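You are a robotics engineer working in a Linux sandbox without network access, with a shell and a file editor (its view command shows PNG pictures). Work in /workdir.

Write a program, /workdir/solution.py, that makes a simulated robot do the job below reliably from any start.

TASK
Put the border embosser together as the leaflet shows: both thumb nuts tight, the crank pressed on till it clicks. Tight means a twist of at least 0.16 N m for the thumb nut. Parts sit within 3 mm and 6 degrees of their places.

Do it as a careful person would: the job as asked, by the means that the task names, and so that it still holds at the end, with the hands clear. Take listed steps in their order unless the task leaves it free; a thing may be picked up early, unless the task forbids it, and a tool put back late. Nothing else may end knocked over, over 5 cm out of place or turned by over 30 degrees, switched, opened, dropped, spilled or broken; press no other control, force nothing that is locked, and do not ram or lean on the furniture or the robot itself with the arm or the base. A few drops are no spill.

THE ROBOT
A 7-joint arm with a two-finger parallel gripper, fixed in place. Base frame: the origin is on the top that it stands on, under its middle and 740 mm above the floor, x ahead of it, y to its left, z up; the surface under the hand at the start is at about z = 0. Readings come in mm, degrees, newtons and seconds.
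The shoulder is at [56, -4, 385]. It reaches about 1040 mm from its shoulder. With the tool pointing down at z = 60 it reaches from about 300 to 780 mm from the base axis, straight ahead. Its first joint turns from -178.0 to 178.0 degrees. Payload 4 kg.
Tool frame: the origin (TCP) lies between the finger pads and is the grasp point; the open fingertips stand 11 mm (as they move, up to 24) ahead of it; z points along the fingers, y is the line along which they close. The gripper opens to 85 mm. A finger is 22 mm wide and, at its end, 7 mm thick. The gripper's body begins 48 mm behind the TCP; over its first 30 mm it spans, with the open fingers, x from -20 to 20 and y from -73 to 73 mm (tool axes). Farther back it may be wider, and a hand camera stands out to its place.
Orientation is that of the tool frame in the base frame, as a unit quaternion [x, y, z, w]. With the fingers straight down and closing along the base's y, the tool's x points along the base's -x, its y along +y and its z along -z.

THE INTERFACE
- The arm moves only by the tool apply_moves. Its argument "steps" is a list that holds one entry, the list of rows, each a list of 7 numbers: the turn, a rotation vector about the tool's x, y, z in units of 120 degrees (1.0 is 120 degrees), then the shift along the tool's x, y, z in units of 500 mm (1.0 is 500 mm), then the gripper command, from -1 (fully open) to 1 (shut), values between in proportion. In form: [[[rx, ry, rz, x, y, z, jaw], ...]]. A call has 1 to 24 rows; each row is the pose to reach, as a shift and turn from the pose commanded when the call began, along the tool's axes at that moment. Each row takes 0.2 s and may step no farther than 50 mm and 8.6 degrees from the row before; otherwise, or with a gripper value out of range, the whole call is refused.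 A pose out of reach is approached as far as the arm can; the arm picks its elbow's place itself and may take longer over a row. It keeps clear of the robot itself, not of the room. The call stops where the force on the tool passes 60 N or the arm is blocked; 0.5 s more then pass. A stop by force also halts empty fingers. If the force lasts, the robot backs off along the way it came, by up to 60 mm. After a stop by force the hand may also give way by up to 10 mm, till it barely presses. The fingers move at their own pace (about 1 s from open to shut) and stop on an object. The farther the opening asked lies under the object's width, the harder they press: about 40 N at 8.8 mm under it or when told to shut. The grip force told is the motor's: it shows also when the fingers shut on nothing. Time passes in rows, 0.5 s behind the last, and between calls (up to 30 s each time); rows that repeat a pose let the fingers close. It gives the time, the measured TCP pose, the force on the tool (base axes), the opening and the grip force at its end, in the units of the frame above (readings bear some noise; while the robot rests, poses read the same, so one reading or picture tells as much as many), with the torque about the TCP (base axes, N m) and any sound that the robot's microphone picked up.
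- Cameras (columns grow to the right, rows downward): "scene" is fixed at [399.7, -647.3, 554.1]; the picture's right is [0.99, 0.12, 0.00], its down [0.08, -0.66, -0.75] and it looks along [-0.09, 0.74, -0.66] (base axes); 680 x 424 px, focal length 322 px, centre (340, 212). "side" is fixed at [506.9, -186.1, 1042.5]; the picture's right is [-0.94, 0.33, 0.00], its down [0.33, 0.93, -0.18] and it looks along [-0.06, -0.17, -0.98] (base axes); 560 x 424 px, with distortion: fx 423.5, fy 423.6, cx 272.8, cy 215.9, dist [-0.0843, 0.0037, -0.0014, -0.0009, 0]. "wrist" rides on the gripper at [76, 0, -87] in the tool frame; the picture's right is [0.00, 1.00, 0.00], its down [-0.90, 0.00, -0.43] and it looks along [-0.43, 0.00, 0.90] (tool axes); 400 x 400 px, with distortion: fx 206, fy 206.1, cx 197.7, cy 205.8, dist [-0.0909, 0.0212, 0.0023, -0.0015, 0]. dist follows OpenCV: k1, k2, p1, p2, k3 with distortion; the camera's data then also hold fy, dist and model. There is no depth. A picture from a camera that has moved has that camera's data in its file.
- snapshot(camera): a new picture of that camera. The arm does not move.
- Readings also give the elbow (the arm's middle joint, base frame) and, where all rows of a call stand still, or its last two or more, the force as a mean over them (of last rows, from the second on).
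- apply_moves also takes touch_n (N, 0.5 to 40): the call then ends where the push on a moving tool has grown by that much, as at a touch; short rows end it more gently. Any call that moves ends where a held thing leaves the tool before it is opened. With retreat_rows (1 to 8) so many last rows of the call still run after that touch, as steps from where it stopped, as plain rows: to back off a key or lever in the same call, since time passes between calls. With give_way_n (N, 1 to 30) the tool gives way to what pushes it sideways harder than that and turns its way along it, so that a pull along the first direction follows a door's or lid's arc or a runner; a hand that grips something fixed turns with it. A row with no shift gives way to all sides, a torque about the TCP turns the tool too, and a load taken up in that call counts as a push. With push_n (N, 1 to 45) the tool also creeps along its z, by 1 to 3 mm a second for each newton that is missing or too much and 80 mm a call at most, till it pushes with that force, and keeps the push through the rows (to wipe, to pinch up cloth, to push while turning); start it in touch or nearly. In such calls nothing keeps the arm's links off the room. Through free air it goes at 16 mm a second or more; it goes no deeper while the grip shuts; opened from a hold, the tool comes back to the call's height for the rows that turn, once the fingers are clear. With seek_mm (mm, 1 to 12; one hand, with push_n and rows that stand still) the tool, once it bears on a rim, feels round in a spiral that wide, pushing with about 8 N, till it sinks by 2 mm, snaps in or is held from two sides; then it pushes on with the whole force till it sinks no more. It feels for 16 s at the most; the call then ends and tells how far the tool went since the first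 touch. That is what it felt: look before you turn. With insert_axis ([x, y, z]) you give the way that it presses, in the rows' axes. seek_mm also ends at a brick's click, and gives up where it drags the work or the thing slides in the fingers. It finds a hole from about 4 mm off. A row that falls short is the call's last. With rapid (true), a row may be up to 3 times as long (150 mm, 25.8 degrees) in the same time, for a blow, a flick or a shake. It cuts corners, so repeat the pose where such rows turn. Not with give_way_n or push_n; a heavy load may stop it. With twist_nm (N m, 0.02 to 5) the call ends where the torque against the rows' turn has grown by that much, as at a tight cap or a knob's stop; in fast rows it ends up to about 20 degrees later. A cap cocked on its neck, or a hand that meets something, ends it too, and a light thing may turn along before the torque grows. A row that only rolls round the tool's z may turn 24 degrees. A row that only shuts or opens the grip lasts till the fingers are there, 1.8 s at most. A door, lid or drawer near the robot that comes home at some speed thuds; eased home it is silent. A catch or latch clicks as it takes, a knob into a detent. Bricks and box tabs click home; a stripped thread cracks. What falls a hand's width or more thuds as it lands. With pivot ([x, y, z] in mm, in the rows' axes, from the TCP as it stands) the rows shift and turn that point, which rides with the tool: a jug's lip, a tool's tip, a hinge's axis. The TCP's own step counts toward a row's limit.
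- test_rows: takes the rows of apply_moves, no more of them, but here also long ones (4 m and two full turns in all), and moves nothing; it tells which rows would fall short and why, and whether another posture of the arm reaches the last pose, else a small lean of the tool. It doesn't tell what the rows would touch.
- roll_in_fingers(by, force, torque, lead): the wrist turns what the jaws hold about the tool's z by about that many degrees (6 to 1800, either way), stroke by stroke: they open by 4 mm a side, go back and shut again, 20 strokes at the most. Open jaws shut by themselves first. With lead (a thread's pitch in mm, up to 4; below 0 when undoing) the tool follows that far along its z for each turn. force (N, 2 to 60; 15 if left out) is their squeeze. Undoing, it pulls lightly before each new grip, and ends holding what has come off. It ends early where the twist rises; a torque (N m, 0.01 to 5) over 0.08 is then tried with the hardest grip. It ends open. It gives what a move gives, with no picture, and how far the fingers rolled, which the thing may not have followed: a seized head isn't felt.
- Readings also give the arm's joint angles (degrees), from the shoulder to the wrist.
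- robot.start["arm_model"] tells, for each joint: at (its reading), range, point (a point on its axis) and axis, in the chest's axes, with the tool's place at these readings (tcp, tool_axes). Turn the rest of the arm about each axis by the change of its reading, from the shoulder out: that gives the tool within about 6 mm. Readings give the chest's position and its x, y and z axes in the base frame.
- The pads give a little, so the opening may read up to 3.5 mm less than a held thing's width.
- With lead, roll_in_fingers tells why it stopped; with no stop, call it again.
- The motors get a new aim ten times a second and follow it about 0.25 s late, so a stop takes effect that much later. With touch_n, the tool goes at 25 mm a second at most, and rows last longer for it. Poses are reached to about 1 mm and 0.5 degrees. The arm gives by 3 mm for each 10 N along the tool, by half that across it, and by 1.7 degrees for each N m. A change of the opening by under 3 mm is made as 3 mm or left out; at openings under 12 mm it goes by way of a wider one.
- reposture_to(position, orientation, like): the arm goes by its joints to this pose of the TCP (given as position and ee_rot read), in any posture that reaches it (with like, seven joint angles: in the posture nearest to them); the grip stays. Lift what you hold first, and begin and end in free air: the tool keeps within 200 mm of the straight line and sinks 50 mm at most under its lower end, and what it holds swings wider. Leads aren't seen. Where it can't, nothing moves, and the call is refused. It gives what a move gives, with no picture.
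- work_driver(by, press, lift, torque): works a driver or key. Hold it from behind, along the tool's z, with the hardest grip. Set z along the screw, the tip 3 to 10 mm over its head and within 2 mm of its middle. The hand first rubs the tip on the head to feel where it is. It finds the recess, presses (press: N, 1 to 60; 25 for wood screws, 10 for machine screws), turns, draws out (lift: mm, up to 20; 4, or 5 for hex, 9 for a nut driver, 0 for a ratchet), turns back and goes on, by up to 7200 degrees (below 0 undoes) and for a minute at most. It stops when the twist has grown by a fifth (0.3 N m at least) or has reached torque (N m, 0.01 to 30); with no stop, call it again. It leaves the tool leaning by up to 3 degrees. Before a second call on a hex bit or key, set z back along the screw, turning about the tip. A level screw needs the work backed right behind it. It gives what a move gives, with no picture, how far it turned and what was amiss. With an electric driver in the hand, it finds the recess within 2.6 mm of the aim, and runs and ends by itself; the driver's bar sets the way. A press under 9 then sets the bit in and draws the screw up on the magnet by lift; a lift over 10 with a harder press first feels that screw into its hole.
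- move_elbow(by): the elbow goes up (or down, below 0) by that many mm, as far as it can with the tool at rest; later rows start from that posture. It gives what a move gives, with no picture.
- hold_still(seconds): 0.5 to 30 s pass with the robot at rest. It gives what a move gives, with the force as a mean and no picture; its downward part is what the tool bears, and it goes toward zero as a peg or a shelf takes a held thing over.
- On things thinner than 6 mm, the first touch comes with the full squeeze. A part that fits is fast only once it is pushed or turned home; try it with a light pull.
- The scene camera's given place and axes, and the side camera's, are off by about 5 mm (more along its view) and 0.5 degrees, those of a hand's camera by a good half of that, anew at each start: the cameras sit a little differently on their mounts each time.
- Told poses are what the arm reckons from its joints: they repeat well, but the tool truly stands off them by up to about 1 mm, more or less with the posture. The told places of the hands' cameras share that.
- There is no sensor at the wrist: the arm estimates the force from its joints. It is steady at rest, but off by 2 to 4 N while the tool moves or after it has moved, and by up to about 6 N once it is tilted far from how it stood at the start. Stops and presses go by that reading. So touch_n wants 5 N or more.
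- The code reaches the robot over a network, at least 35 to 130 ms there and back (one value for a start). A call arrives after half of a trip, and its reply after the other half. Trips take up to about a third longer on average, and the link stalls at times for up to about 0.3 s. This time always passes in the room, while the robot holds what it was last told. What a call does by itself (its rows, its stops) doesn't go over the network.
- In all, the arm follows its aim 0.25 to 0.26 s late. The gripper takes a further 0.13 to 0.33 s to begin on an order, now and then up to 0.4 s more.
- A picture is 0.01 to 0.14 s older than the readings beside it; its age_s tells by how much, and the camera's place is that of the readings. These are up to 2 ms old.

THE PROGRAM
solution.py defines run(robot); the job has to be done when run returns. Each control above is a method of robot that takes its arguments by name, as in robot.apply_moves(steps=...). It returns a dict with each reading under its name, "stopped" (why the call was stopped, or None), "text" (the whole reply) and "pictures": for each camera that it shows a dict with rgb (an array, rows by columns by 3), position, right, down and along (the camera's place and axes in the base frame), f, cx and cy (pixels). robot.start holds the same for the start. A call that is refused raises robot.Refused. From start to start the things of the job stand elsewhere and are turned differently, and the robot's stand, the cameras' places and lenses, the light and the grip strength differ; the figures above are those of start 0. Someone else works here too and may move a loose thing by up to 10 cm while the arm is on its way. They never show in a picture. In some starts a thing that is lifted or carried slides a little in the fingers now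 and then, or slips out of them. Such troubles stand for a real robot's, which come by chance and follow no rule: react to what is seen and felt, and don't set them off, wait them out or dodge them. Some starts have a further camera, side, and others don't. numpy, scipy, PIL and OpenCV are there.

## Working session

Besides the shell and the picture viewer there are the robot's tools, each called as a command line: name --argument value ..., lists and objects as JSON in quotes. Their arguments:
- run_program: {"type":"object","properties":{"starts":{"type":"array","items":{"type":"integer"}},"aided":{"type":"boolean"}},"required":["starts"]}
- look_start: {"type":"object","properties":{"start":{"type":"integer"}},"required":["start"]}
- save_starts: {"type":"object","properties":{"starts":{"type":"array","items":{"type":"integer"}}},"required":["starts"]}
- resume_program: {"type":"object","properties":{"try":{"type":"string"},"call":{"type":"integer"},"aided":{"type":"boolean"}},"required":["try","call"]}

Start 0 reads:
time_s: 0.0
position: [367.6, -307.8, 287.3]
ee_rot: [0.001, 1.0, 0.0, 0.0]
wrist_force: [0.0, 0.0, 0.0]
moment: [0.0, 0.0, 0.0]
opening: 85.1
finger_force: 0.0
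joint angles: [-41.5, 24.1, 5.1, 99.2, -2.5, 56.9, -132.5]
elbow: [185.0, -117.8, 768.9]
chest position: [0.1, -0.0, 384.7]
chest axes: [[1.0, -0.0004, 0.0], [0.0004, 1.0, 0.0], [0.0, 0.0, 1.0]]
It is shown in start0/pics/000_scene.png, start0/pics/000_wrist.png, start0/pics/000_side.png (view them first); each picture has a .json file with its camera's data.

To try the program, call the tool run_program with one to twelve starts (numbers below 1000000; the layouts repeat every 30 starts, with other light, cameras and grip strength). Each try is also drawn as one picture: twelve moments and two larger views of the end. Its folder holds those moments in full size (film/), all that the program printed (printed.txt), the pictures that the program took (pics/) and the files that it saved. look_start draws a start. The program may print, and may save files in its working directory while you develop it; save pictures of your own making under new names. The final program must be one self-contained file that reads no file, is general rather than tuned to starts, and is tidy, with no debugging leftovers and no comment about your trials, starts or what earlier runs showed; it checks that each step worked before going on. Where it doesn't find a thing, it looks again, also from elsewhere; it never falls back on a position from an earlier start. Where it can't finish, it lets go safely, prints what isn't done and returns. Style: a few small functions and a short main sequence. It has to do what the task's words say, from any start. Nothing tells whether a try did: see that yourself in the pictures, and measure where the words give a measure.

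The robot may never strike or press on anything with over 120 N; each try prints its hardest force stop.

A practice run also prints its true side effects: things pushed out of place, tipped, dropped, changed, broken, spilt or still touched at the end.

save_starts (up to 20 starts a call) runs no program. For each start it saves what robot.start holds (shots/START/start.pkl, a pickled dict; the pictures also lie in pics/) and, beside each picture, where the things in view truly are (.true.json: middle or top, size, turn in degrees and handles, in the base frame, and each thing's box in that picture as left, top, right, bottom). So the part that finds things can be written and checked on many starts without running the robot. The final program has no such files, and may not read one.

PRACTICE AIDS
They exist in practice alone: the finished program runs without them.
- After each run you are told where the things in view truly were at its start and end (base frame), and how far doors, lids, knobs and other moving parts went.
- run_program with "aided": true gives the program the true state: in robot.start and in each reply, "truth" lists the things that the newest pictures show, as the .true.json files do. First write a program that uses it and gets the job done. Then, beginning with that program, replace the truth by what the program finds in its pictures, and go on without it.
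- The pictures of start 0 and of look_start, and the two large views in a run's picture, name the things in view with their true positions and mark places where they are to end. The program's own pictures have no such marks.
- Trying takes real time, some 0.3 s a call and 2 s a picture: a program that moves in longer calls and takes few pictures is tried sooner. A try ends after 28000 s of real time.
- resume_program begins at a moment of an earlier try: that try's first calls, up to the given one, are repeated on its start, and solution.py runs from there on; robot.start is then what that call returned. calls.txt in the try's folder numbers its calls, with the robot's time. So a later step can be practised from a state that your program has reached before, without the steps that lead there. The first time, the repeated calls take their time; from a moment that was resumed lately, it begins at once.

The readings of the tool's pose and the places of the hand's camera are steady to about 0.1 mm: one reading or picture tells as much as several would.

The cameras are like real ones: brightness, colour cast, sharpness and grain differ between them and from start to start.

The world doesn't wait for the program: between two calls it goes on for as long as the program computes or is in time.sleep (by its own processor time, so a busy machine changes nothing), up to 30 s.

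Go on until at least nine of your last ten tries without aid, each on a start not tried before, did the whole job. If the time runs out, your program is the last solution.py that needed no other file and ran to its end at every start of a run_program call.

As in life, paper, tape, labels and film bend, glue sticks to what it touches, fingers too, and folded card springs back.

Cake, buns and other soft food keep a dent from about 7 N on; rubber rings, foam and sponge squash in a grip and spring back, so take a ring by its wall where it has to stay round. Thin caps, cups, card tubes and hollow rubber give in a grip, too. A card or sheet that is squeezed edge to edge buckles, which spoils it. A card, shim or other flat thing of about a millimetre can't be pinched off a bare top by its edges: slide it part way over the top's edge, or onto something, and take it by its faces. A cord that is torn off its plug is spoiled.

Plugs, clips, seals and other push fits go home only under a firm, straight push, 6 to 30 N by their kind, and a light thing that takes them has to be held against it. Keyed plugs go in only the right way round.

```bash
cd /workdir; ls -laR . | head -50; cat start0/pics/*.json; nproc; free -g; python3 -V; pip list 2>/dev/null
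```

```text
.:
total 16
drwxr-xr-x  4 agent agent 4096 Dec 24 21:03 .
drwxr-xr-x 22 root  root  4096 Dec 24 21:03 ..
drwxr-xr-x  2 agent agent 4096 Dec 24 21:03 pics
drwxr-xr-x  3 agent agent 4096 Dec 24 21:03 start0

./pics:
total 8
drwxr-xr-x 2 agent agent 4096 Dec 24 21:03 .
drwxr-xr-x 4 agent agent 4096 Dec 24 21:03 ..

./start0:
total 12
drwxr-xr-x 3 agent agent 4096 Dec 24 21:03 .
drwxr-xr-x 4 agent agent 4096 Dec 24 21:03 ..
drwxr-xr-x 2 agent agent 4096 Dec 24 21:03 pics

./start0/pics:
total 1116
drwxr-xr-x 2 agent agent   4096 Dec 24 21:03 .
drwxr-xr-x 3 agent agent   4096 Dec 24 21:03 ..
-rw-r--r-- 1 agent agent    193 Jan  1  1970 000_scene.json
-rw-r--r-- 1 agent agent 508210 Jan  1  1970 000_scene.png
-rw-r--r-- 1 agent agent    275 Jan  1  1970 000_side.json
-rw-r--r-- 1 agent agent 367669 Jan  1  1970 000_side.png
-rw-r--r-- 1 agent agent    272 Jan  1  1970 000_wrist.json
-rw-r--r-- 1 agent agent 238133 Jan  1  1970 000_wrist.png
{"position": [399.7, -647.3, 554.1], "right": [0.9932, 0.1163, 0.0], "down": [0.0773, -0.6603, -0.747], "along": [-0.0869, 0.742, -0.6648], "f": 321.5, "cx": 340.0, "cy": 212.0, "age_s": 0.043}{"position": [506.9, -186.1, 1042.5], "right": [-0.9433, 0.3319, 0.0], "down": [0.3262, 0.9273, -0.1834], "along": [-0.0609, -0.173, -0.983], "f": 423.5, "cx": 272.8, "cy": 215.9, "fy": 423.6, "dist": [-0.0843, 0.0037, -0.0014, -0.0009, 0], "model": "radial", "age_s": 0.048}{"position": [290.7, -307.7, 373.3], "right": [0.0004, 1.0, -0.0001], "down": [0.9033, -0.0003, 0.429], "along": [0.429, -0.0003, -0.9033], "f": 206.0, "cx": 197.7, "cy": 205.8, "fy": 206.1, "dist": [-0.0909, 0.0212, 0.0023, -0.0015, 0], "model": "radial", "age_s": 0.028}2
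               total        used        free      shared  buff/cache   available
Mem:               3           0           3           0           0           3
Swap:              0           0           0
Python 3.13.15
```

View /workdir/start0/pics/000_scene.png

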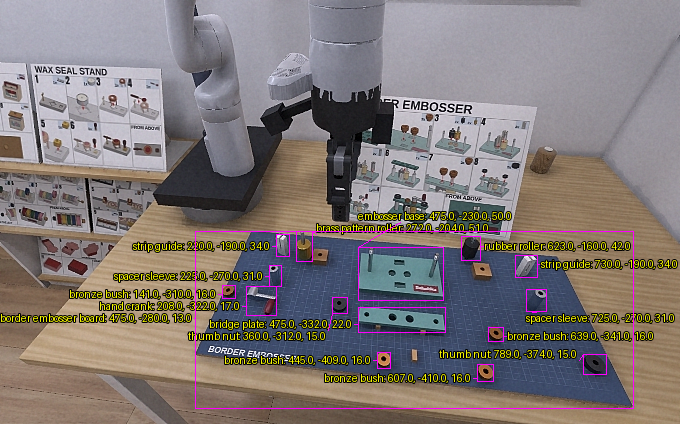

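View /workdir/start0/pics/000_wrist.png

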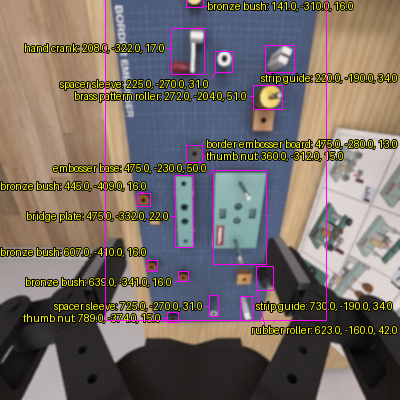

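View /workdir/start0/pics/000_side.png

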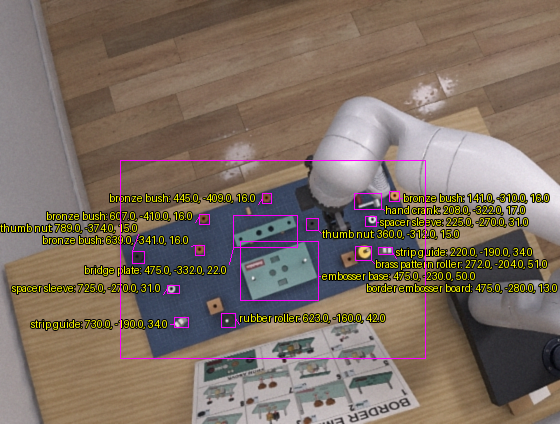

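save_starts --starts '[0,1,2,3,4,5,6,7,8,9,10,11,12,13,14,15,16,17,18,19]'

```text
shots/0: start.pkl, pics/000_scene.true.json, pics/000_wrist.true.json, pics/000_side.true.json
shots/1: start.pkl, pics/000_scene.true.json, pics/000_wrist.true.json, pics/000_side.true.json
shots/2: start.pkl, pics/000_scene.true.json, pics/000_wrist.true.json, pics/000_side.true.json
shots/3: start.pkl, pics/000_scene.true.json, pics/000_wrist.true.json, pics/000_side.true.json
shots/4: start.pkl, pics/000_scene.true.json, pics/000_wrist.true.json, pics/000_side.true.json
shots/5: start.pkl, pics/000_scene.true.json, pics/000_wrist.true.json, pics/000_side.true.json
shots/6: start.pkl, pics/000_scene.true.json, pics/000_wrist.true.json, pics/000_side.true.json
shots/7: start.pkl, pics/000_scene.true.json, pics/000_wrist.true.json, pics/000_side.true.json
shots/8: start.pkl, pics/000_scene.true.json, pics/000_wrist.true.json, pics/000_side.true.json
shots/9: start.pkl, pics/000_scene.true.json, pics/000_wrist.true.json, pics/000_side.true.json
shots/10: start.pkl, pics/000_scene.true.json, pics/000_wrist.true.json, pics/000_side.true.json
shots/11: start.pkl, pics/000_scene.true.json, pics/000_wrist.true.json, pics/000_side.true.json
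shots/12: start.pkl, pics/000_scene.true.json, pics/000_wrist.true.json, pics/000_side.true.json
shots/13: start.pkl, pics/000_scene.true.json, pics/000_wrist.true.json, pics/000_side.true.json
shots/14: start.pkl, pics/000_scene.true.json, pics/000_wrist.true.json, pics/000_side.true.json
shots/15: start.pkl, pics/000_scene.true.json, pics/000_wrist.true.json, pics/000_side.true.json
shots/16: start.pkl, pics/000_scene.true.json, pics/000_wrist.true.json, pics/000_side.true.json
shots/17: start.pkl, pics/000_scene.true.json, pics/000_wrist.true.json, pics/000_side.true.json
shots/18: start.pkl, pics/000_scene.true.json, pics/000_wrist.true.json, pics/000_side.true.json
shots/19: start.pkl, pics/000_scene.true.json, pics/000_wrist.true.json, pics/000_side.true.json
```

look_start --start 1

```text
time_s: 0.0
position: [543.9, -9.8, 297.2]
ee_rot: [0.0, 1.0, 0.001, 0.002]
wrist_force: [0.0, 0.0, 0.0]
moment: [0.0, 0.0, 0.0]
opening: 85.3
finger_force: 0.1
joint angles: [-33.2, 40.8, -56.0, 87.3, 35.0, 70.5, 151.9]
elbow: [281.9, -154.9, 707.0]
chest position: [0.1, -0.2, 384.8]
chest axes: [[1.0, -0.0004, 0.0], [0.0004, 1.0, 0.0], [0.0, 0.0, 1.0]]
pictures: runs/002_start1/pics/000_scene.png, runs/002_start1/pics/000_wrist.png, runs/002_start1/pics/000_side.png
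```

```bash
cd /workdir; cat shots/0/pics/000_scene.true.json; echo; python3 -c "
import pickle
s=pickle.load(open('shots/0/start.pkl','rb'))
for k,v in s.items():
    if k!='pictures': print(k,repr(v))
for k,v in s['pictures'].items():
    print(k,{a:(b.shape if hasattr(b,'shape') else b) for a,b in v.items()})
"; python3 -c "import cv2,scipy,numpy,PIL;print(cv2.__version__,scipy.__version__,numpy.__version__,PIL.__version__)"; python3 -c "import matplotlib"; python3 -c "import torch"; python3 -c "import sklearn"; which gcc g++ cc
```

```text
{"time_s": 0.0, "things": [{"name": "bronze bush", "centre": [141.0, -310.0, 16.0], "size": [22.0, 22.0, 17.0], "yaw": -147.0, "tilt": 0, "foot_top_z": [8.0, 25.0], "box": [222, 285, 235, 298]}, {"name": "bronze bush", "centre": [607.0, -410.0, 16.0], "size": [22.0, 22.0, 17.0], "yaw": -167.0, "tilt": 0, "foot_top_z": [8.0, 25.0], "box": [477, 364, 493, 381]}, {"name": "bronze bush", "centre": [445.0, -409.0, 16.0], "size": [22.0, 22.0, 17.0], "yaw": -147.0, "tilt": 0, "foot_top_z": [8.0, 25.0], "box": [377, 352, 390, 368]}, {"name": "bronze bush", "centre": [639.0, -341.0, 16.0], "size": [22.0, 22.0, 17.0], "yaw": -96.0, "tilt": 0, "foot_top_z": [8.0, 25.0], "box": [488, 327, 503, 341]}, {"name": "brass pattern roller", "centre": [272.0, -204.0, 51.0], "size": [30.0, 30.0, 86.0], "yaw": -15.0, "tilt": 0, "foot_top_z": [8.0, 94.0], "box": [296, 231, 312, 261]}, {"name": "rubber roller", "centre": [623.0, -160.0, 42.0], "size": [30.0, 30.0, 68.0], "yaw": 50.0, "tilt": 0, "foot_top_z": [8.0, 76.0], "box": [461, 236, 480, 260]}, {"name": "strip guide", "centre": [220.0, -190.0, 34.0], "size": [20.0, 12.0, 52.0], "yaw": -20.0, "tilt": 0, "foot_top_z": [8.0, 60.0], "box": [276, 234, 289, 256]}, {"name": "spacer sleeve", "centre": [225.0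, -270.0, 31.0], "size": [18.0, 18.0, 46.0], "yaw": 0.0, "tilt": 0, "foot_top_z": [8.0, 55.0], "box": [269, 265, 281, 286]}, {"name": "strip guide", "centre": [730.0, -190.0, 34.0], "size": [20.0, 12.0, 52.0], "yaw": 20.0, "tilt": 0, "foot_top_z": [8.0, 60.0], "box": [515, 255, 537, 277]}, {"name": "spacer sleeve", "centre": [725.0, -270.0, 31.0], "size": [18.0, 18.0, 46.0], "yaw": 0.0, "tilt": 0, "foot_top_z": [8.0, 55.0], "box": [526, 289, 546, 311]}, {"name": "bridge plate", "centre": [475.0, -332.0, 22.0], "size": [152.0, 30.0, 8.0], "yaw": 0.0, "tilt": 0, "foot_top_z": [18.0, 26.0], "box": [358, 307, 445, 332]}, {"name": "thumb nut", "centre": [360.0, -312.0, 15.0], "size": [28.0, 28.0, 14.0], "yaw": 50.0, "tilt": 0, "foot_top_z": [8.0, 22.0], "box": [332, 297, 347, 313]}, {"name": "thumb nut", "centre": [789.0, -374.0, 15.0], "size": [28.0, 28.0, 14.0], "yaw": 32.0, "tilt": 0, "foot_top_z": [8.0, 22.0], "box": [583, 354, 606, 374]}, {"name": "hand crank", "centre": [208.0, -322.0, 17.0], "size": [58.0, 20.0, 46.0], "yaw": -3.0, "tilt": 90, "foot_top_z": [5.0, 29.0], "box": [246, 286, 276, 315]}, {"name": "embosser base", "centre": [475.0, -230.0, 50.0], "size": [164.0, 92.0, 84.0], "yaw": 0.0, "tilt": 0, "foot_top_z": [8.0, 92.0], "box": [358, 247, 443, 300]}, {"name": "border embosser board", "centre": [475.0, -280.0, 13.0], "size": [700.0, 300.0, 25.0], "yaw": 0.0, "tilt": 0, "foot_top_z": [0.0, 25.0], "box": [195, 231, 633, 408]}]}
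stopped None
text 'time_s: 0.0\nposition: [367.6, -307.8, 287.3]\nee_rot: [0.001, 1.0, 0.0, 0.0]\nwrist_force: [0.0, 0.0, 0.0]\nmoment: [0.0, 0.0, 0.0]\nopening: 85.1\nfinger_force: 0.0\njoint angles: [-41.5, 24.1, 5.1, 99.2, -2.5, 56.9, -132.5]\nelbow: [185.0, -117.8, 768.9]\nchest position: [0.1, -0.0, 384.7]\nchest axes: [[1.0, -0.0004, 0.0], [0.0004, 1.0, 0.0], [0.0, 0.0, 1.0]]'
time_s 0.0
position [367.6, -307.8, 287.3]
ee_rot [0.001, 1.0, 0.0, 0.0]
wrist_force [0.0, 0.0, 0.0]
moment [0.0, 0.0, 0.0]
opening 85.1
finger_force 0.0
joint angles [-41.5, 24.1, 5.1, 99.2, -2.5, 56.9, -132.5]
elbow [185.0, -117.8, 768.9]
chest position [0.1, -0.0, 384.7]
chest axes [[1.0, -0.0004, 0.0], [0.0004, 1.0, 0.0], [0.0, 0.0, 1.0]]
arm_model {'at': [-41.51, 24.05, 5.15, 99.16, -2.5, 56.9, -132.47], 'range': [[-175.0, 175.0], [-126.0, 126.0], [-175.0, 175.0], [2.0, 145.0], [-175.0, 175.0], [-117.0, 117.0], [-175.0, 175.0]], 'point': [[60.0, 0.0, -128.3], [56.4, -4.0, 0.0], [116.4, -65.6, 192.1], [185.2, -118.0, 384.0], [307.6, -242.5, 270.0], [367.6, -307.9, 212.1], [367.7, -307.8, 44.7]], 'axis': [[0.0, 0.0, 1.0], [0.6627, 0.7488, 0.0], [-0.3052, 0.2701, -0.9132], [0.7214, 0.6915, -0.0366], [-0.5651, 0.6184, 0.5461], [0.7382, 0.6746, 0.0], [0.0, -0.0001, 1.0]], 'slides': [False, False, False, False, False, False, False], 'tcp': [367.7, -307.8, -97.4], 'tool_axes': [[-1.0, 0.0008, 0.0], [0.0008, 1.0, 0.0001], [0.0, 0.0001, -1.0]]}
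scene {'position': (3,), 'right': (3,), 'down': (3,), 'along': (3,), 'f': 321.5, 'cx': 340.0, 'cy': 212.0, 'age_s': 0.043, 'rgb': (424, 680, 3)}
wrist {'position': (3,), 'right': (3,), 'down': (3,), 'along': (3,), 'f': 206.0, 'cx': 197.7, 'cy': 205.8, 'fy': 206.1, 'dist': (5,), 'model': 'radial', 'age_s': 0.028, 'rgb': (400, 400, 3)}
side {'position': (3,), 'right': (3,), 'down': (3,), 'along': (3,), 'f': 423.5, 'cx': 272.8, 'cy': 215.9, 'fy': 423.6, 'dist': (5,), 'model': 'radial', 'age_s': 0.048, 'rgb': (424, 560, 3)}
4.12.0 1.16.1 2.3.5 12.3.0Traceback (most recent call last):
  File "<string>", line 1, in <module>
    import matplotlib
ModuleNotFoundError: No module named 'matplotlib'
Traceback (most recent call last):
  File "<string>", line 1, in <module>
    import torch
ModuleNotFoundError: No module named 'torch'
Traceback (most recent call last):
  File "<string>", line 1, in <module>
    import sklearn
ModuleNotFoundError: No module named 'sklearn'
which: no gcc in (/usr/local/sbin:/usr/local/bin:/usr/sbin:/usr/bin:/sbin:/bin)
which: no g++ in (/usr/local/sbin:/usr/local/bin:/usr/sbin:/usr/bin:/sbin:/bin)
which: no cc in (/usr/local/sbin:/usr/local/bin:/usr/sbin:/usr/bin:/sbin:/bin)
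```

View /workdir/runs/002_start1/pics/000_scene.png

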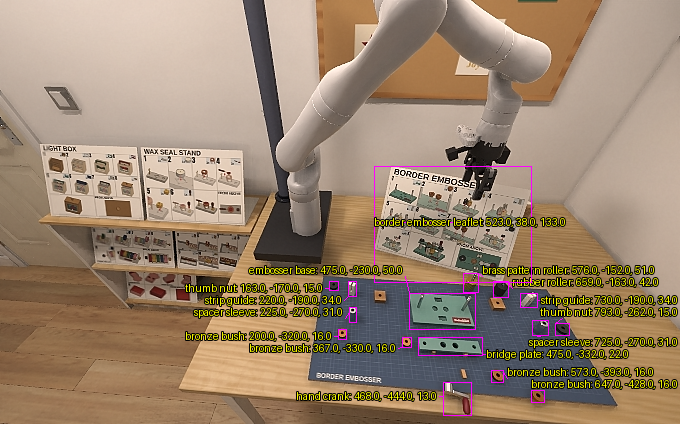

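save_starts --starts '[20,21,22,23,24,25,26,27,28,29]'

```text
shots/20: start.pkl, pics/000_scene.true.json, pics/000_wrist.true.json, pics/000_side.true.json
shots/21: start.pkl, pics/000_scene.true.json, pics/000_wrist.true.json, pics/000_side.true.json
shots/22: start.pkl, pics/000_scene.true.json, pics/000_wrist.true.json, pics/000_side.true.json
shots/23: start.pkl, pics/000_scene.true.json, pics/000_wrist.true.json, pics/000_side.true.json
shots/24: start.pkl, pics/000_scene.true.json, pics/000_wrist.true.json, pics/000_side.true.json
shots/25: start.pkl, pics/000_scene.true.json, pics/000_wrist.true.json, pics/000_side.true.json
shots/26: start.pkl, pics/000_scene.true.json, pics/000_wrist.true.json, pics/000_side.true.json
shots/27: start.pkl, pics/000_scene.true.json, pics/000_wrist.true.json, pics/000_side.true.json
shots/28: start.pkl, pics/000_scene.true.json, pics/000_wrist.true.json, pics/000_side.true.json
shots/29: start.pkl, pics/000_scene.true.json, pics/000_wrist.true.json, pics/000_side.true.json
```

```bash
cd /workdir; cat > tab.py <<'E'
import json,glob,pickle,sys
for s in range(30):
    T={}
    for f in glob.glob(f'shots/{s}/pics/*.true.json'):
        for t in json.load(open(f))['things']:
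            T[(t['name'],tuple(t['centre']))]=t
    st=pickle.load(open(f'shots/{s}/start.pkl','rb'))
    print('==',s,st['position'],st['ee_rot'],list(st['pictures']),st['pictures']['scene']['position'],st['pictures']['scene']['f'],st['pictures']['scene']['rgb'].shape, st['pictures']['wrist']['f'], st['chest position'])
    o=''
    for k in sorted(T):
        t=T[k]
        o+=f" | {t['name'].split()[-1] if 'roller' not in t['name'] else t['name'].split()[0]} {t['centre'][0]:.0f},{t['centre'][1]:.0f},{t['centre'][2]:.0f} y{t['yaw']:.0f}"+(f" t{t['tilt']}" if t['tilt'] else '')
    print(o)
E
python3 tab.py
```

```text
== 0 [367.6, -307.8, 287.3] [0.001, 1.0, 0.0, 0.0] ['scene', 'wrist', 'side'] [ 399.7 -647.3  554.1] 321.5 (424, 680, 3) 206.0 [0.1, -0.0, 384.7]
 | board 475,-280,13 y0 | brass 272,-204,51 y-15 | plate 475,-332,22 y0 | bush 141,-310,16 y-147 | bush 445,-409,16 y-147 | bush 607,-410,16 y-167 | bush 639,-341,16 y-96 | base 475,-230,50 y0 | crank 208,-322,17 y-3 t90 | rubber 623,-160,42 y50 | sleeve 225,-270,31 y0 | sleeve 725,-270,31 y0 | guide 220,-190,34 y-20 | guide 730,-190,34 y20 | nut 360,-312,15 y50 | nut 789,-374,15 y32
== 1 [543.9, -9.8, 297.2] [0.0, 1.0, 0.001, 0.002] ['scene', 'wrist', 'side'] [ 219.8 -647.3  714.1] 261.4 (424, 680, 3) 206.0 [0.1, -0.2, 384.8]
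 | leaflet 523,38,133 y-16 | brass 576,-152,51 y107 | plate 475,-332,22 y0 | bush 200,-320,16 y-86 | bush 367,-330,16 y30 | bush 573,-393,16 y-11 | bush 647,-428,16 y47 | base 475,-230,50 y0 | crank 468,-444,13 y-9 t90 | rubber 659,-163,42 y90 | sleeve 225,-270,31 y0 | sleeve 725,-270,31 y0 | guide 220,-190,34 y-20 | guide 730,-190,34 y20 | nut 163,-170,15 y-7 | nut 793,-262,15 y-95
== 2 [536.4, 89.4, 329.4] [0.001, 1.0, 0.0, 0.001] ['scene', 'wrist', 'side'] [219.8 647.7 713.7] 282.8 (424, 680, 3) 206.0 [-0.0, -0.1, 384.8]
 | leaflet 373,-44,133 y180 | brass 660,72,43 y-59 | plate 425,332,22 y180 | bush 267,369,16 y-68 | bush 307,385,16 y100 | bush 393,372,16 y-93 | bush 544,332,16 y-166 | base 425,230,50 y180 | crank 542,438,13 y-75 t91 | rubber 452,145,42 y77 | sleeve 175,270,31 y180 | sleeve 675,270,31 y180 | guide 170,190,34 y-160 | guide 680,190,34 y160 | nut 311,241,15 y-127 | nut 741,141,15 y-52
== 3 [483.3, 57.7, 333.5] [0.001, 1.0, 0.0, 0.001] ['scene', 'wrist', 'side'] [220.4 647.5 714. ] 305.0 (424, 680, 3) 206.0 [-0.1, -0.2, 384.8]
 | leaflet 478,42,133 y179 | brass 527,181,51 y-142 | plate 425,382,22 y-180 | bush 319,441,16 y-22 | bush 549,345,16 y-51 | bush 655,446,16 y91 | bush 694,403,16 y-44 | base 425,280,50 y-180 | crank 263,426,17 y-79 t90 | rubber 265,204,42 y165 | sleeve 175,320,31 y-180 | sleeve 675,320,31 y-180 | guide 170,240,34 y-160 | guide 680,240,34 y160 | nut 101,351,15 y124 | nut 749,280,15 y-39
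== 4 [276.8, 486.7, 279.4] [0.0, 1.0, 0.0, 0.0] ['scene', 'wrist', 'side'] [221.3 649.  553.3] 271.5 (424, 680, 3) 206.0 [0.1, 0.1, 384.8]
 | board 375,330,13 y180 | brass 466,191,51 y-51 | plate 375,382,22 y180 | bush 77,418,16 y75 | bush 376,488,9 y43 t2 | bush 675,266,16 y-177 | bush 708,214,16 y161 | base 375,280,50 y180 | crank 545,482,13 y73 t90 | rubber 250,186,42 y125 | sleeve 125,320,31 y180 | sleeve 625,320,31 y180 | guide 120,240,34 y-160 | guide 630,240,34 y160 | nut 184,475,15 y-109 | nut 255,309,15 y12
== 5 [173.3, 389.9, 321.0] [0.0, 1.0, 0.001, 0.001] ['scene', 'wrist', 'side'] [220.5 647.9 553.7] 330.1 (424, 680, 3) 206.0 [0.1, -0.0, 384.9]
 | board 375,330,13 y-180 | brass 582,232,51 y-73 | plate 375,382,22 y-180 | bush 59,360,16 y116 | bush 63,283,16 y-175 | bush 421,433,16 y105 | bush 689,328,16 y66 | base 375,280,50 y-180 | crank 189,492,13 y144 t91 | rubber 502,191,42 y-114 | sleeve 125,320,31 y-180 | sleeve 625,320,31 y-180 | guide 120,240,34 y-160 | guide 630,240,34 y160 | nut 312,439,15 y-40 | nut 479,460,15 y-102
== 6 [488.9, 111.6, 282.3] [-0.001, 1.0, 0.0, 0.001] ['scene', 'wrist', 'side'] [ 400.6 -497.4  554.1] 329.5 (424, 680, 3) 206.0 [-0.2, 0.1, 384.9]
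 | board 498,39,13 y135 | brass 517,-148,51 y155 | plate 535,76,22 y135 | bush 386,98,16 y97 | bush 404,281,16 y-116 | bush 519,245,10 y155 t59 | bush 590,-27,16 y-126 | base 463,4,50 y135 | crank 334,308,17 y51 t90 | rubber 325,77,43 y-84 t1 | sleeve 315,209,31 y135 | sleeve 668,-145,31 y135 | guide 254,156,34 y155 | guide 615,-205,34 y115 | nut 462,218,15 y-122 | nut 532,190,15 y-143
== 7 [413.4, 102.0, 266.4] [0.0, 1.0, 0.0, 0.0] ['scene', 'wrist', 'side'] [399.1 647.6 553.9] 321.8 (424, 680, 3) 206.0 [0.0, -0.1, 384.6]
 | leaflet 428,9,133 y-166 | brass 573,223,51 y-170 | plate 375,382,22 y-180 | bush 40,376,16 y160 | bush 268,369,16 y-9 | bush 669,206,16 y-4 | bush 721,294,16 y26 | base 375,280,50 y-180 | crank 162,455,17 y-55 t90 | rubber 488,221,42 y13 | sleeve 125,320,31 y180 | sleeve 625,320,31 y-180 | guide 120,240,34 y-160 | guide 630,240,34 y160 | nut 57,320,15 y161 | nut 412,479,15 y-158
== 8 [542.1, -33.2, 280.6] [-0.001, 1.0, 0.001, 0.0] ['scene', 'wrist', 'side'] [ 52.4 499.3 553.9] 274.3 (424, 680, 3) 206.0 [-0.1, 0.0, 384.8]
 | leaflet 429,-42,133 y-177 | brass 543,146,51 y-103 | plate 425,332,22 y180 | bush 159,419,16 y157 | bush 523,408,16 y65 | bush 654,466,8 y-23 t180 | bush 719,320,16 y-16 | base 425,230,50 y180 | crank 656,371,17 y67 t90 | rubber 302,135,42 y111 | sleeve 175,270,31 y180 | sleeve 675,270,31 y180 | guide 170,190,34 y-160 | guide 680,190,34 y160 | nut 110,306,15 y72 | nut 738,254,15 y-173
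== 9 [305.2, -415.2, 267.8] [0.0, 1.0, -0.001, -0.001] ['scene', 'wrist', 'side'] [  50.4 -499.4  713. ] 271.0 (424, 680, 3) 206.0 [-0.1, -0.0, 384.8]
 | board 280,-425,13 y90 | brass 149,-601,51 y59 | plate 332,-425,22 y90 | bush 229,-245,16 y-60 | bush 246,-573,16 y-18 | bush 329,-162,16 y84 | bush 378,-734,16 y-105 | base 230,-425,50 y90 | crank 347,-606,17 y146 t90 | rubber 177,-298,42 y-118 | sleeve 270,-675,31 y90 | sleeve 270,-175,31 y90 | guide 190,-680,34 y70 | guide 190,-170,34 y110 | nut 407,-139,15 y109 | nut 436,-476,12 y179 t44
== 10 [332.6, 430.2, 252.9] [0.001, 1.0, 0.0, 0.0] ['scene', 'wrist', 'side'] [220.1 647.8 553.7] 314.8 (424, 680, 3) 206.0 [-0.1, -0.0, 384.8]
 | board 425,280,13 y180 | brass 287,184,51 y-119 | plate 425,332,22 y180 | bush 289,306,16 y169 | bush 363,375,16 y-82 | bush 471,465,8 y-172 t180 | bush 577,274,16 y95 | base 425,230,50 y180 | crank 559,434,16 y33 t75 | rubber 570,146,42 y-45 | sleeve 175,270,31 y180 | sleeve 675,270,31 y180 | guide 170,190,34 y-160 | guide 680,190,34 y160 | nut 339,426,15 y90 | nut 744,240,15 y164
== 11 [506.8, 78.2, 292.7] [0.0, 1.0, 0.0, 0.001] ['scene', 'wrist', 'side'] [222.  499.7 713.5] 229.1 (424, 680, 3) 206.0 [-0.1, -0.0, 385.0]
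 | leaflet 405,18,133 y-177 | brass 669,246,23 y-81 t90 | plate 425,382,22 y180 | bush 175,433,16 y89 | bush 456,451,16 y8 | bush 504,461,16 y-58 | bush 539,286,16 y-21 | base 425,280,50 y180 | crank 748,359,17 y122 t90 | rubber 339,198,42 y-164 | sleeve 175,320,31 y180 | sleeve 675,320,31 y180 | guide 170,240,34 y-160 | guide 822,142,10 y-165 t90 | nut 136,331,15 y88 | nut 288,441,15 y-59
== 12 [143.5, 436.6, 321.5] [0.0, 1.0, 0.0, 0.0] ['scene', 'wrist', 'side'] [219.5 647.3 554.1] 246.6 (424, 680, 3) 206.0 [-0.1, 0.0, 384.9]
 | board 425,330,13 y-180 | brass 542,127,22 y-17 t73 | plate 425,382,22 y-180 | bush 95,301,16 y-51 | bush 205,363,16 y-73 | bush 557,278,16 y92 | bush 735,279,16 y3 | base 425,280,50 y-180 | crank 647,415,17 y-32 t90 | rubber 286,189,42 y162 | sleeve 175,320,31 y-180 | sleeve 675,320,31 y-180 | guide 170,240,34 y-160 | guide 680,240,34 y160 | nut 334,462,15 y-11 | nut 546,366,15 y167
== 13 [539.8, 61.8, 340.2] [0.0, 1.0, 0.0, 0.0] ['scene', 'wrist', 'side'] [400.4 647.3 554.1] 292.8 (424, 680, 3) 206.0 [0.1, -0.0, 385.0]
 | leaflet 367,-12,133 y176 | brass 481,144,51 y-130 | plate 425,332,22 y-180 | bush 108,317,16 y127 | bush 236,366,16 y-14 | bush 431,377,16 y46 | bush 463,446,11 y-179 t90 | base 425,230,50 y-180 | crank 185,431,13 y-43 t91 | rubber 274,161,42 y-33 | sleeve 175,270,31 y-180 | sleeve 675,270,31 y180 | guide 170,190,34 y-160 | guide 680,190,34 y160 | nut 300,408,15 y-29 | nut 643,404,15 y-10
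== 14 [346.8, -280.4, 283.8] [0.0, 1.0, 0.0, 0.0] ['scene', 'wrist', 'side'] [ 221.5 -499.6  553.2] 259.6 (424, 680, 3) 206.0 [-0.1, 0.0, 384.8]
 | board 475,-280,13 y0 | brass 238,-137,51 y115 | plate 475,-332,22 y0 | bush 182,-303,16 y-148 | bush 290,-438,9 y26 t2 | bush 322,-238,16 y35 | bush 609,-280,16 y70 | base 475,-230,50 y0 | crank 437,-395,17 y36 t90 | rubber 648,-154,42 y-61 | sleeve 225,-270,31 y0 | sleeve 725,-270,31 y0 | guide 220,-190,34 y-20 | guide 730,-190,34 y20 | nut 167,-167,15 y165 | nut 726,-314,15 y115
== 15 [527.3, 142.3, 326.8] [0.0, 1.0, 0.0, 0.0] ['scene', 'wrist', 'side'] [ 51.9 499.8 713.4] 329.2 (424, 680, 3) 206.0 [-0.1, 0.0, 384.9]
 | leaflet 408,-40,133 y172 | brass 415,132,51 y-177 | plate 425,332,22 y180 | bush 131,308,16 y4 | bush 558,386,16 y100 | bush 600,400,16 y-52 | bush 729,240,16 y-111 | base 425,230,50 y180 | crank 411,414,17 y-2 t90 | rubber 363,89,18 y17 t80 | sleeve 175,270,31 y180 | sleeve 675,270,31 y180 | guide 170,190,34 y-160 | guide 680,190,34 y160 | nut 285,333,15 y92 | nut 541,309,15 y2
== 16 [300.3, 414.3, 271.1] [-0.002, 1.0, -0.001, 0.0] ['scene', 'wrist', 'side'] [ 399.2 -497.8  713.8] 319.3 (424, 680, 3) 206.0 [0.1, -0.2, 384.7]
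 | brass 473,-124,51 y141 | plate 535,76,22 y135 | bush 548,216,10 y139 t59 | bush 612,84,16 y150 | bush 698,-36,16 y0 | bush 793,-80,16 y-150 | crank 632,-68,17 y138 t90 | rubber 367,-15,42 y-154 | sleeve 315,209,31 y135 | sleeve 668,-145,31 y135 | guide 254,156,34 y155 | guide 615,-205,34 y115 | nut 234,261,15 y62 | nut 623,-282,15 y-91
== 17 [281.3, 398.0, 338.5] [-0.002, 1.0, 0.0, 0.001] ['scene', 'wrist', 'side'] [220.9 647.7 553.9] 323.6 (424, 680, 3) 206.0 [0.0, -0.0, 384.8]
 | board 425,330,13 y180 | brass 601,184,51 y60 | plate 425,382,22 y180 | bush 316,297,16 y-158 | bush 358,491,10 y-167 t59 | bush 694,398,16 y91 | bush 740,422,16 y-130 | base 425,280,50 y180 | crank 597,437,17 y176 t90 | rubber 430,200,42 y124 | sleeve 175,320,31 y180 | sleeve 675,320,31 y180 | guide 170,240,34 y-160 | guide 680,240,34 y160 | nut 269,314,15 y-160 | nut 710,487,11 y149 t38
== 18 [198.5, 498.8, 320.4] [0.0, 1.0, 0.0, 0.0] ['scene', 'wrist', 'side'] [399.2 498.7 713.2] 269.9 (424, 680, 3) 206.0 [-0.0, 0.0, 384.9]
 | board 425,280,13 y180 | brass 647,-9,43 y9 | plate 425,332,22 y180 | bush 171,343,16 y123 | bush 327,408,16 y104 | bush 607,227,16 y165 | bush 730,192,16 y-39 | crank 511,398,17 y161 t90 | rubber 376,141,42 y-35 | sleeve 175,270,31 y180 | sleeve 675,270,31 y-180 | guide 170,190,34 y-160 | guide 680,190,34 y160 | nut 441,412,15 y-98 | nut 718,343,15 y1
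== 19 [360.4, -379.2, 266.0] [0.0, 1.0, 0.0, 0.0] ['scene', 'wrist', 'side'] [  51.1 -497.4  714.4] 256.0 (424, 680, 3) 206.0 [-0.1, -0.1, 384.7]
 | board 463,-74,13 y45 | brass 240,-102,51 y-37 | plate 500,-111,22 y45 | bush 229,-238,16 y-89 | bush 534,38,16 y-11 | bush 598,-94,16 y68 | bush 684,110,16 y114 | base 428,-39,50 y45 | crank 410,-341,13 y-122 t90 | rubber 430,82,42 y-62 | sleeve 279,-244,31 y45 | sleeve 633,110,31 y45 | guide 219,-191,34 y25 | guide 580,170,34 y65 | nut 397,-219,15 y-62 | nut 771,13,12 y164 t43
== 20 [566.7, -62.4, 333.7] [-0.001, 1.0, 0.0, 0.001] ['scene', 'wrist', 'side'] [400.3 497.5 553.9] 249.9 (424, 680, 3) 206.0 [0.1, 0.0, 384.9]
 | leaflet 423,-31,133 y169 | brass 686,88,43 y134 | plate 425,332,22 y180 | bush 406,375,17 y106 t9 | bush 465,397,16 y109 | bush 532,329,16 y76 | bush 639,428,16 y-123 | crank 160,350,17 y-37 t90 | rubber 396,140,42 y-18 | sleeve 175,270,31 y180 | sleeve 675,270,31 y180 | guide 170,190,34 y-160 | guide 680,190,34 y160 | nut 246,408,15 y-52 | nut 761,293,15 y-52
== 21 [87.7, 451.7, 281.3] [0.0, 1.0, 0.0, 0.0] ['scene', 'wrist', 'side'] [398.9 647.7 554. ] 294.5 (424, 680, 3) 206.0 [0.1, 0.1, 384.8]
 | brass 645,143,51 y65 | plate 425,332,22 y180 | bush 108,248,16 y-80 | bush 331,405,16 y-47 | bush 532,308,16 y2 | bush 762,325,16 y-145 | crank 587,365,17 y66 t90 | rubber 316,186,25 y-128 t83 | sleeve 175,270,31 y-180 | sleeve 675,270,31 y180 | guide 170,190,34 y-160 | guide 680,190,34 y160 | nut 241,342,15 y-166 | nut 730,133,15 y150
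== 22 [377.0, 365.9, 315.5] [0.0, 1.0, 0.0, 0.0] ['scene', 'wrist', 'side'] [ 400.3 -497.2  554.3] 316.4 (424, 680, 3) 206.0 [0.1, -0.1, 384.9]
 | brass 410,-62,51 y-165 | plate 535,76,22 y135 | bush 286,299,16 y-81 | bush 324,270,16 y-84 | bush 560,-78,16 y51 | bush 641,-232,16 y46 | crank 655,70,17 y145 t90 | rubber 370,74,42 y140 | sleeve 315,209,31 y135 | sleeve 668,-145,31 y135 | guide 255,156,34 y155 | guide 615,-205,34 y115 | nut 604,132,15 y-140 | nut 724,-65,15 y-81
== 23 [542.2, 41.5, 278.2] [-0.004, 1.0, 0.001, 0.002] ['scene', 'wrist', 'side'] [220.5 498.3 713.4] 308.5 (424, 680, 3) 206.0 [0.0, 0.0, 384.8]
 | board 498,39,13 y135 | brass 520,-162,51 y111 | plate 535,76,22 y135 | bush 421,269,16 y-60 | bush 547,194,16 y118 | bush 671,90,10 y153 t65 | bush 769,-121,16 y-135 | base 463,4,50 y135 | crank 466,257,17 y-141 t90 | rubber 272,76,42 y176 | sleeve 315,209,31 y135 | sleeve 668,-145,31 y135 | guide 254,156,34 y155 | guide 615,-205,34 y115 | nut 237,219,15 y-134 | nut 656,-191,15 y25
== 24 [263.6, 475.2, 252.2] [0.0, 1.0, 0.0, 0.0] ['scene', 'wrist', 'side'] [ 49.7 647.9 713.6] 256.4 (424, 680, 3) 206.0 [0.1, 0.1, 384.8]
 | board 425,280,13 y-180 | brass 432,154,51 y-91 | plate 425,332,22 y-180 | bush 128,368,16 y-77 | bush 129,231,16 y-128 | bush 688,364,16 y-43 | bush 753,326,16 y34 | base 425,230,50 y-180 | crank 353,411,17 y-59 t85 | rubber 293,214,42 y144 | sleeve 175,270,31 y-180 | sleeve 675,270,31 y-180 | guide 170,190,34 y-160 | guide 680,190,34 y160 | nut 267,402,15 y-166 | nut 634,417,15 y65
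== 25 [460.0, 144.4, 299.3] [0.0, 1.0, 0.0, 0.0] ['scene', 'wrist', 'side'] [220.5 497.8 553.7] 279.1 (424, 680, 3) 206.0 [-0.1, -0.1, 385.0]
 | leaflet 381,-37,133 y173 | brass 434,150,51 y-54 | plate 425,332,22 y-180 | bush 182,414,16 y148 | bush 289,341,16 y-168 | bush 485,374,16 y-76 | bush 757,200,16 y47 | base 425,230,50 y-180 | crank 394,427,13 y-7 t90 | rubber 381,145,42 y-94 | sleeve 175,270,31 y-180 | sleeve 675,270,31 y-180 | guide 170,190,34 y-160 | guide 680,190,34 y160 | nut 269,440,9 y52 t13 | nut 630,422,15 y96
== 26 [239.9, 392.3, 329.8] [0.0, 1.0, 0.0, 0.0] ['scene', 'wrist', 'side'] [399.  649.  713.2] 310.7 (424, 680, 3) 206.0 [-0.1, -0.1, 384.8]
 | board 425,280,13 y180 | brass 549,180,51 y143 | plate 425,332,22 y180 | bush 163,424,16 y-11 | bush 355,422,16 y66 | bush 710,418,16 y-124 | bush 737,151,16 y43 | base 425,230,50 y180 | crank 272,438,13 y-22 t90 | rubber 269,158,42 y162 | sleeve 175,270,31 y180 | sleeve 675,270,31 y180 | guide 170,190,34 y-160 | guide 680,190,34 y160 | nut 225,387,15 y38 | nut 610,383,15 y-92
== 27 [496.0, -219.3, 334.9] [0.0, 1.0, 0.001, -0.001] ['scene', 'wrist', 'side'] [222.4 498.5 554.4] 238.3 (424, 680, 3) 206.0 [-0.1, -0.2, 384.8]
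 | board 525,70,13 y0 | brass 402,203,51 y-29 | plate 525,18,22 y0 | bush 224,202,16 y160 | bush 483,-50,16 y165 | bush 537,-72,16 y102 | bush 664,106,16 y54 | crank 393,0,17 y-129 t90 | rubber 668,212,42 y-25 | sleeve 275,80,31 y0 | sleeve 775,80,31 y0 | guide 270,160,34 y-20 | guide 780,160,34 y20 | nut 605,-56,15 y141 | nut 768,-76,15 y-45
== 28 [527.9, 129.6, 316.7] [0.001, 1.0, 0.0, 0.0] ['scene', 'wrist', 'side'] [220.9 647.5 554.1] 275.7 (424, 680, 3) 206.0 [-0.1, 0.1, 385.0]
 | leaflet 430,10,133 y-169 | brass 500,229,51 y142 | plate 375,382,22 y180 | bush 110,282,16 y-126 | bush 155,385,16 y147 | bush 504,477,16 y-93 | bush 762,282,8 y-173 t180 | base 375,280,50 y180 | crank 412,440,17 y-176 t90 | rubber 249,189,42 y36 | sleeve 125,320,31 y180 | sleeve 625,320,31 y180 | guide 120,240,34 y-160 | guide 630,240,34 y160 | nut 229,427,15 y-7 | nut 672,293,15 y-36
== 29 [171.5, 426.7, 350.4] [0.0, 1.0, 0.0, 0.0] ['scene', 'wrist', 'side'] [400.2 500.8 713. ] 235.0 (424, 680, 3) 206.0 [0.1, 0.1, 384.7]
 | board 375,330,13 y180 | brass 491,199,51 y-167 | plate 375,382,22 y180 | bush 201,428,16 y180 | bush 422,488,9 y-32 t2 | bush 527,317,16 y13 | bush 617,494,10 y165 t59 | base 375,280,50 y180 | crank 112,434,17 y-51 t90 | rubber 306,204,42 y-82 | sleeve 125,320,31 y180 | sleeve 625,320,31 y180 | guide 120,240,34 y-160 | guide 630,240,34 y160 | nut 464,428,15 y-91 | nut 512,444,15 y20
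```

```bash
cd /workdir; mkdir -p v; cat > mont.py <<'E'
import sys,cv2,numpy as np
def mont(ims,cols,out,scale=1):
    ims=[cv2.imread(i) if isinstance(i,str) else i for i in ims]
    ims=[cv2.resize(i,None,fx=scale,fy=scale,interpolation=cv2.INTER_CUBIC if scale>1 else cv2.INTER_AREA) for i in ims]
    h=max(i.shape[0] for i in ims);w=max(i.shape[1] for i in ims)
    rows=(len(ims)+cols-1)//cols
    M=np.zeros((rows*h,cols*w,3),np.uint8)
    for k,i in enumerate(ims):
        M[k//cols*h:k//cols*h+i.shape[0],k%cols*w:k%cols*w+i.shape[1]]=i
    cv2.imwrite(out,M)
if __name__=='__main__':
    mont(sys.argv[4:],int(sys.argv[2]),sys.argv[1],float(sys.argv[3]))
E
python3 mont.py v/a.png 2 1.2 shots/{6,9,11,12,15,27}/pics/000_scene.png; cat shots/1/pics/000_scene.true.json | python3 -c "
import json,sys
for t in json.load(sys.stdin)['things']:
    if 'leaf' in t['name']: print(t)"
```

```text
{'name': 'border embosser leaflet', 'centre': [523.0, 38.0, 133.0], 'size': [420.0, 193.0, 265.0], 'yaw': -16.0, 'tilt': 0, 'foot_top_z': [0.0, 265.0], 'box': [374, 166, 531, 282]}
```

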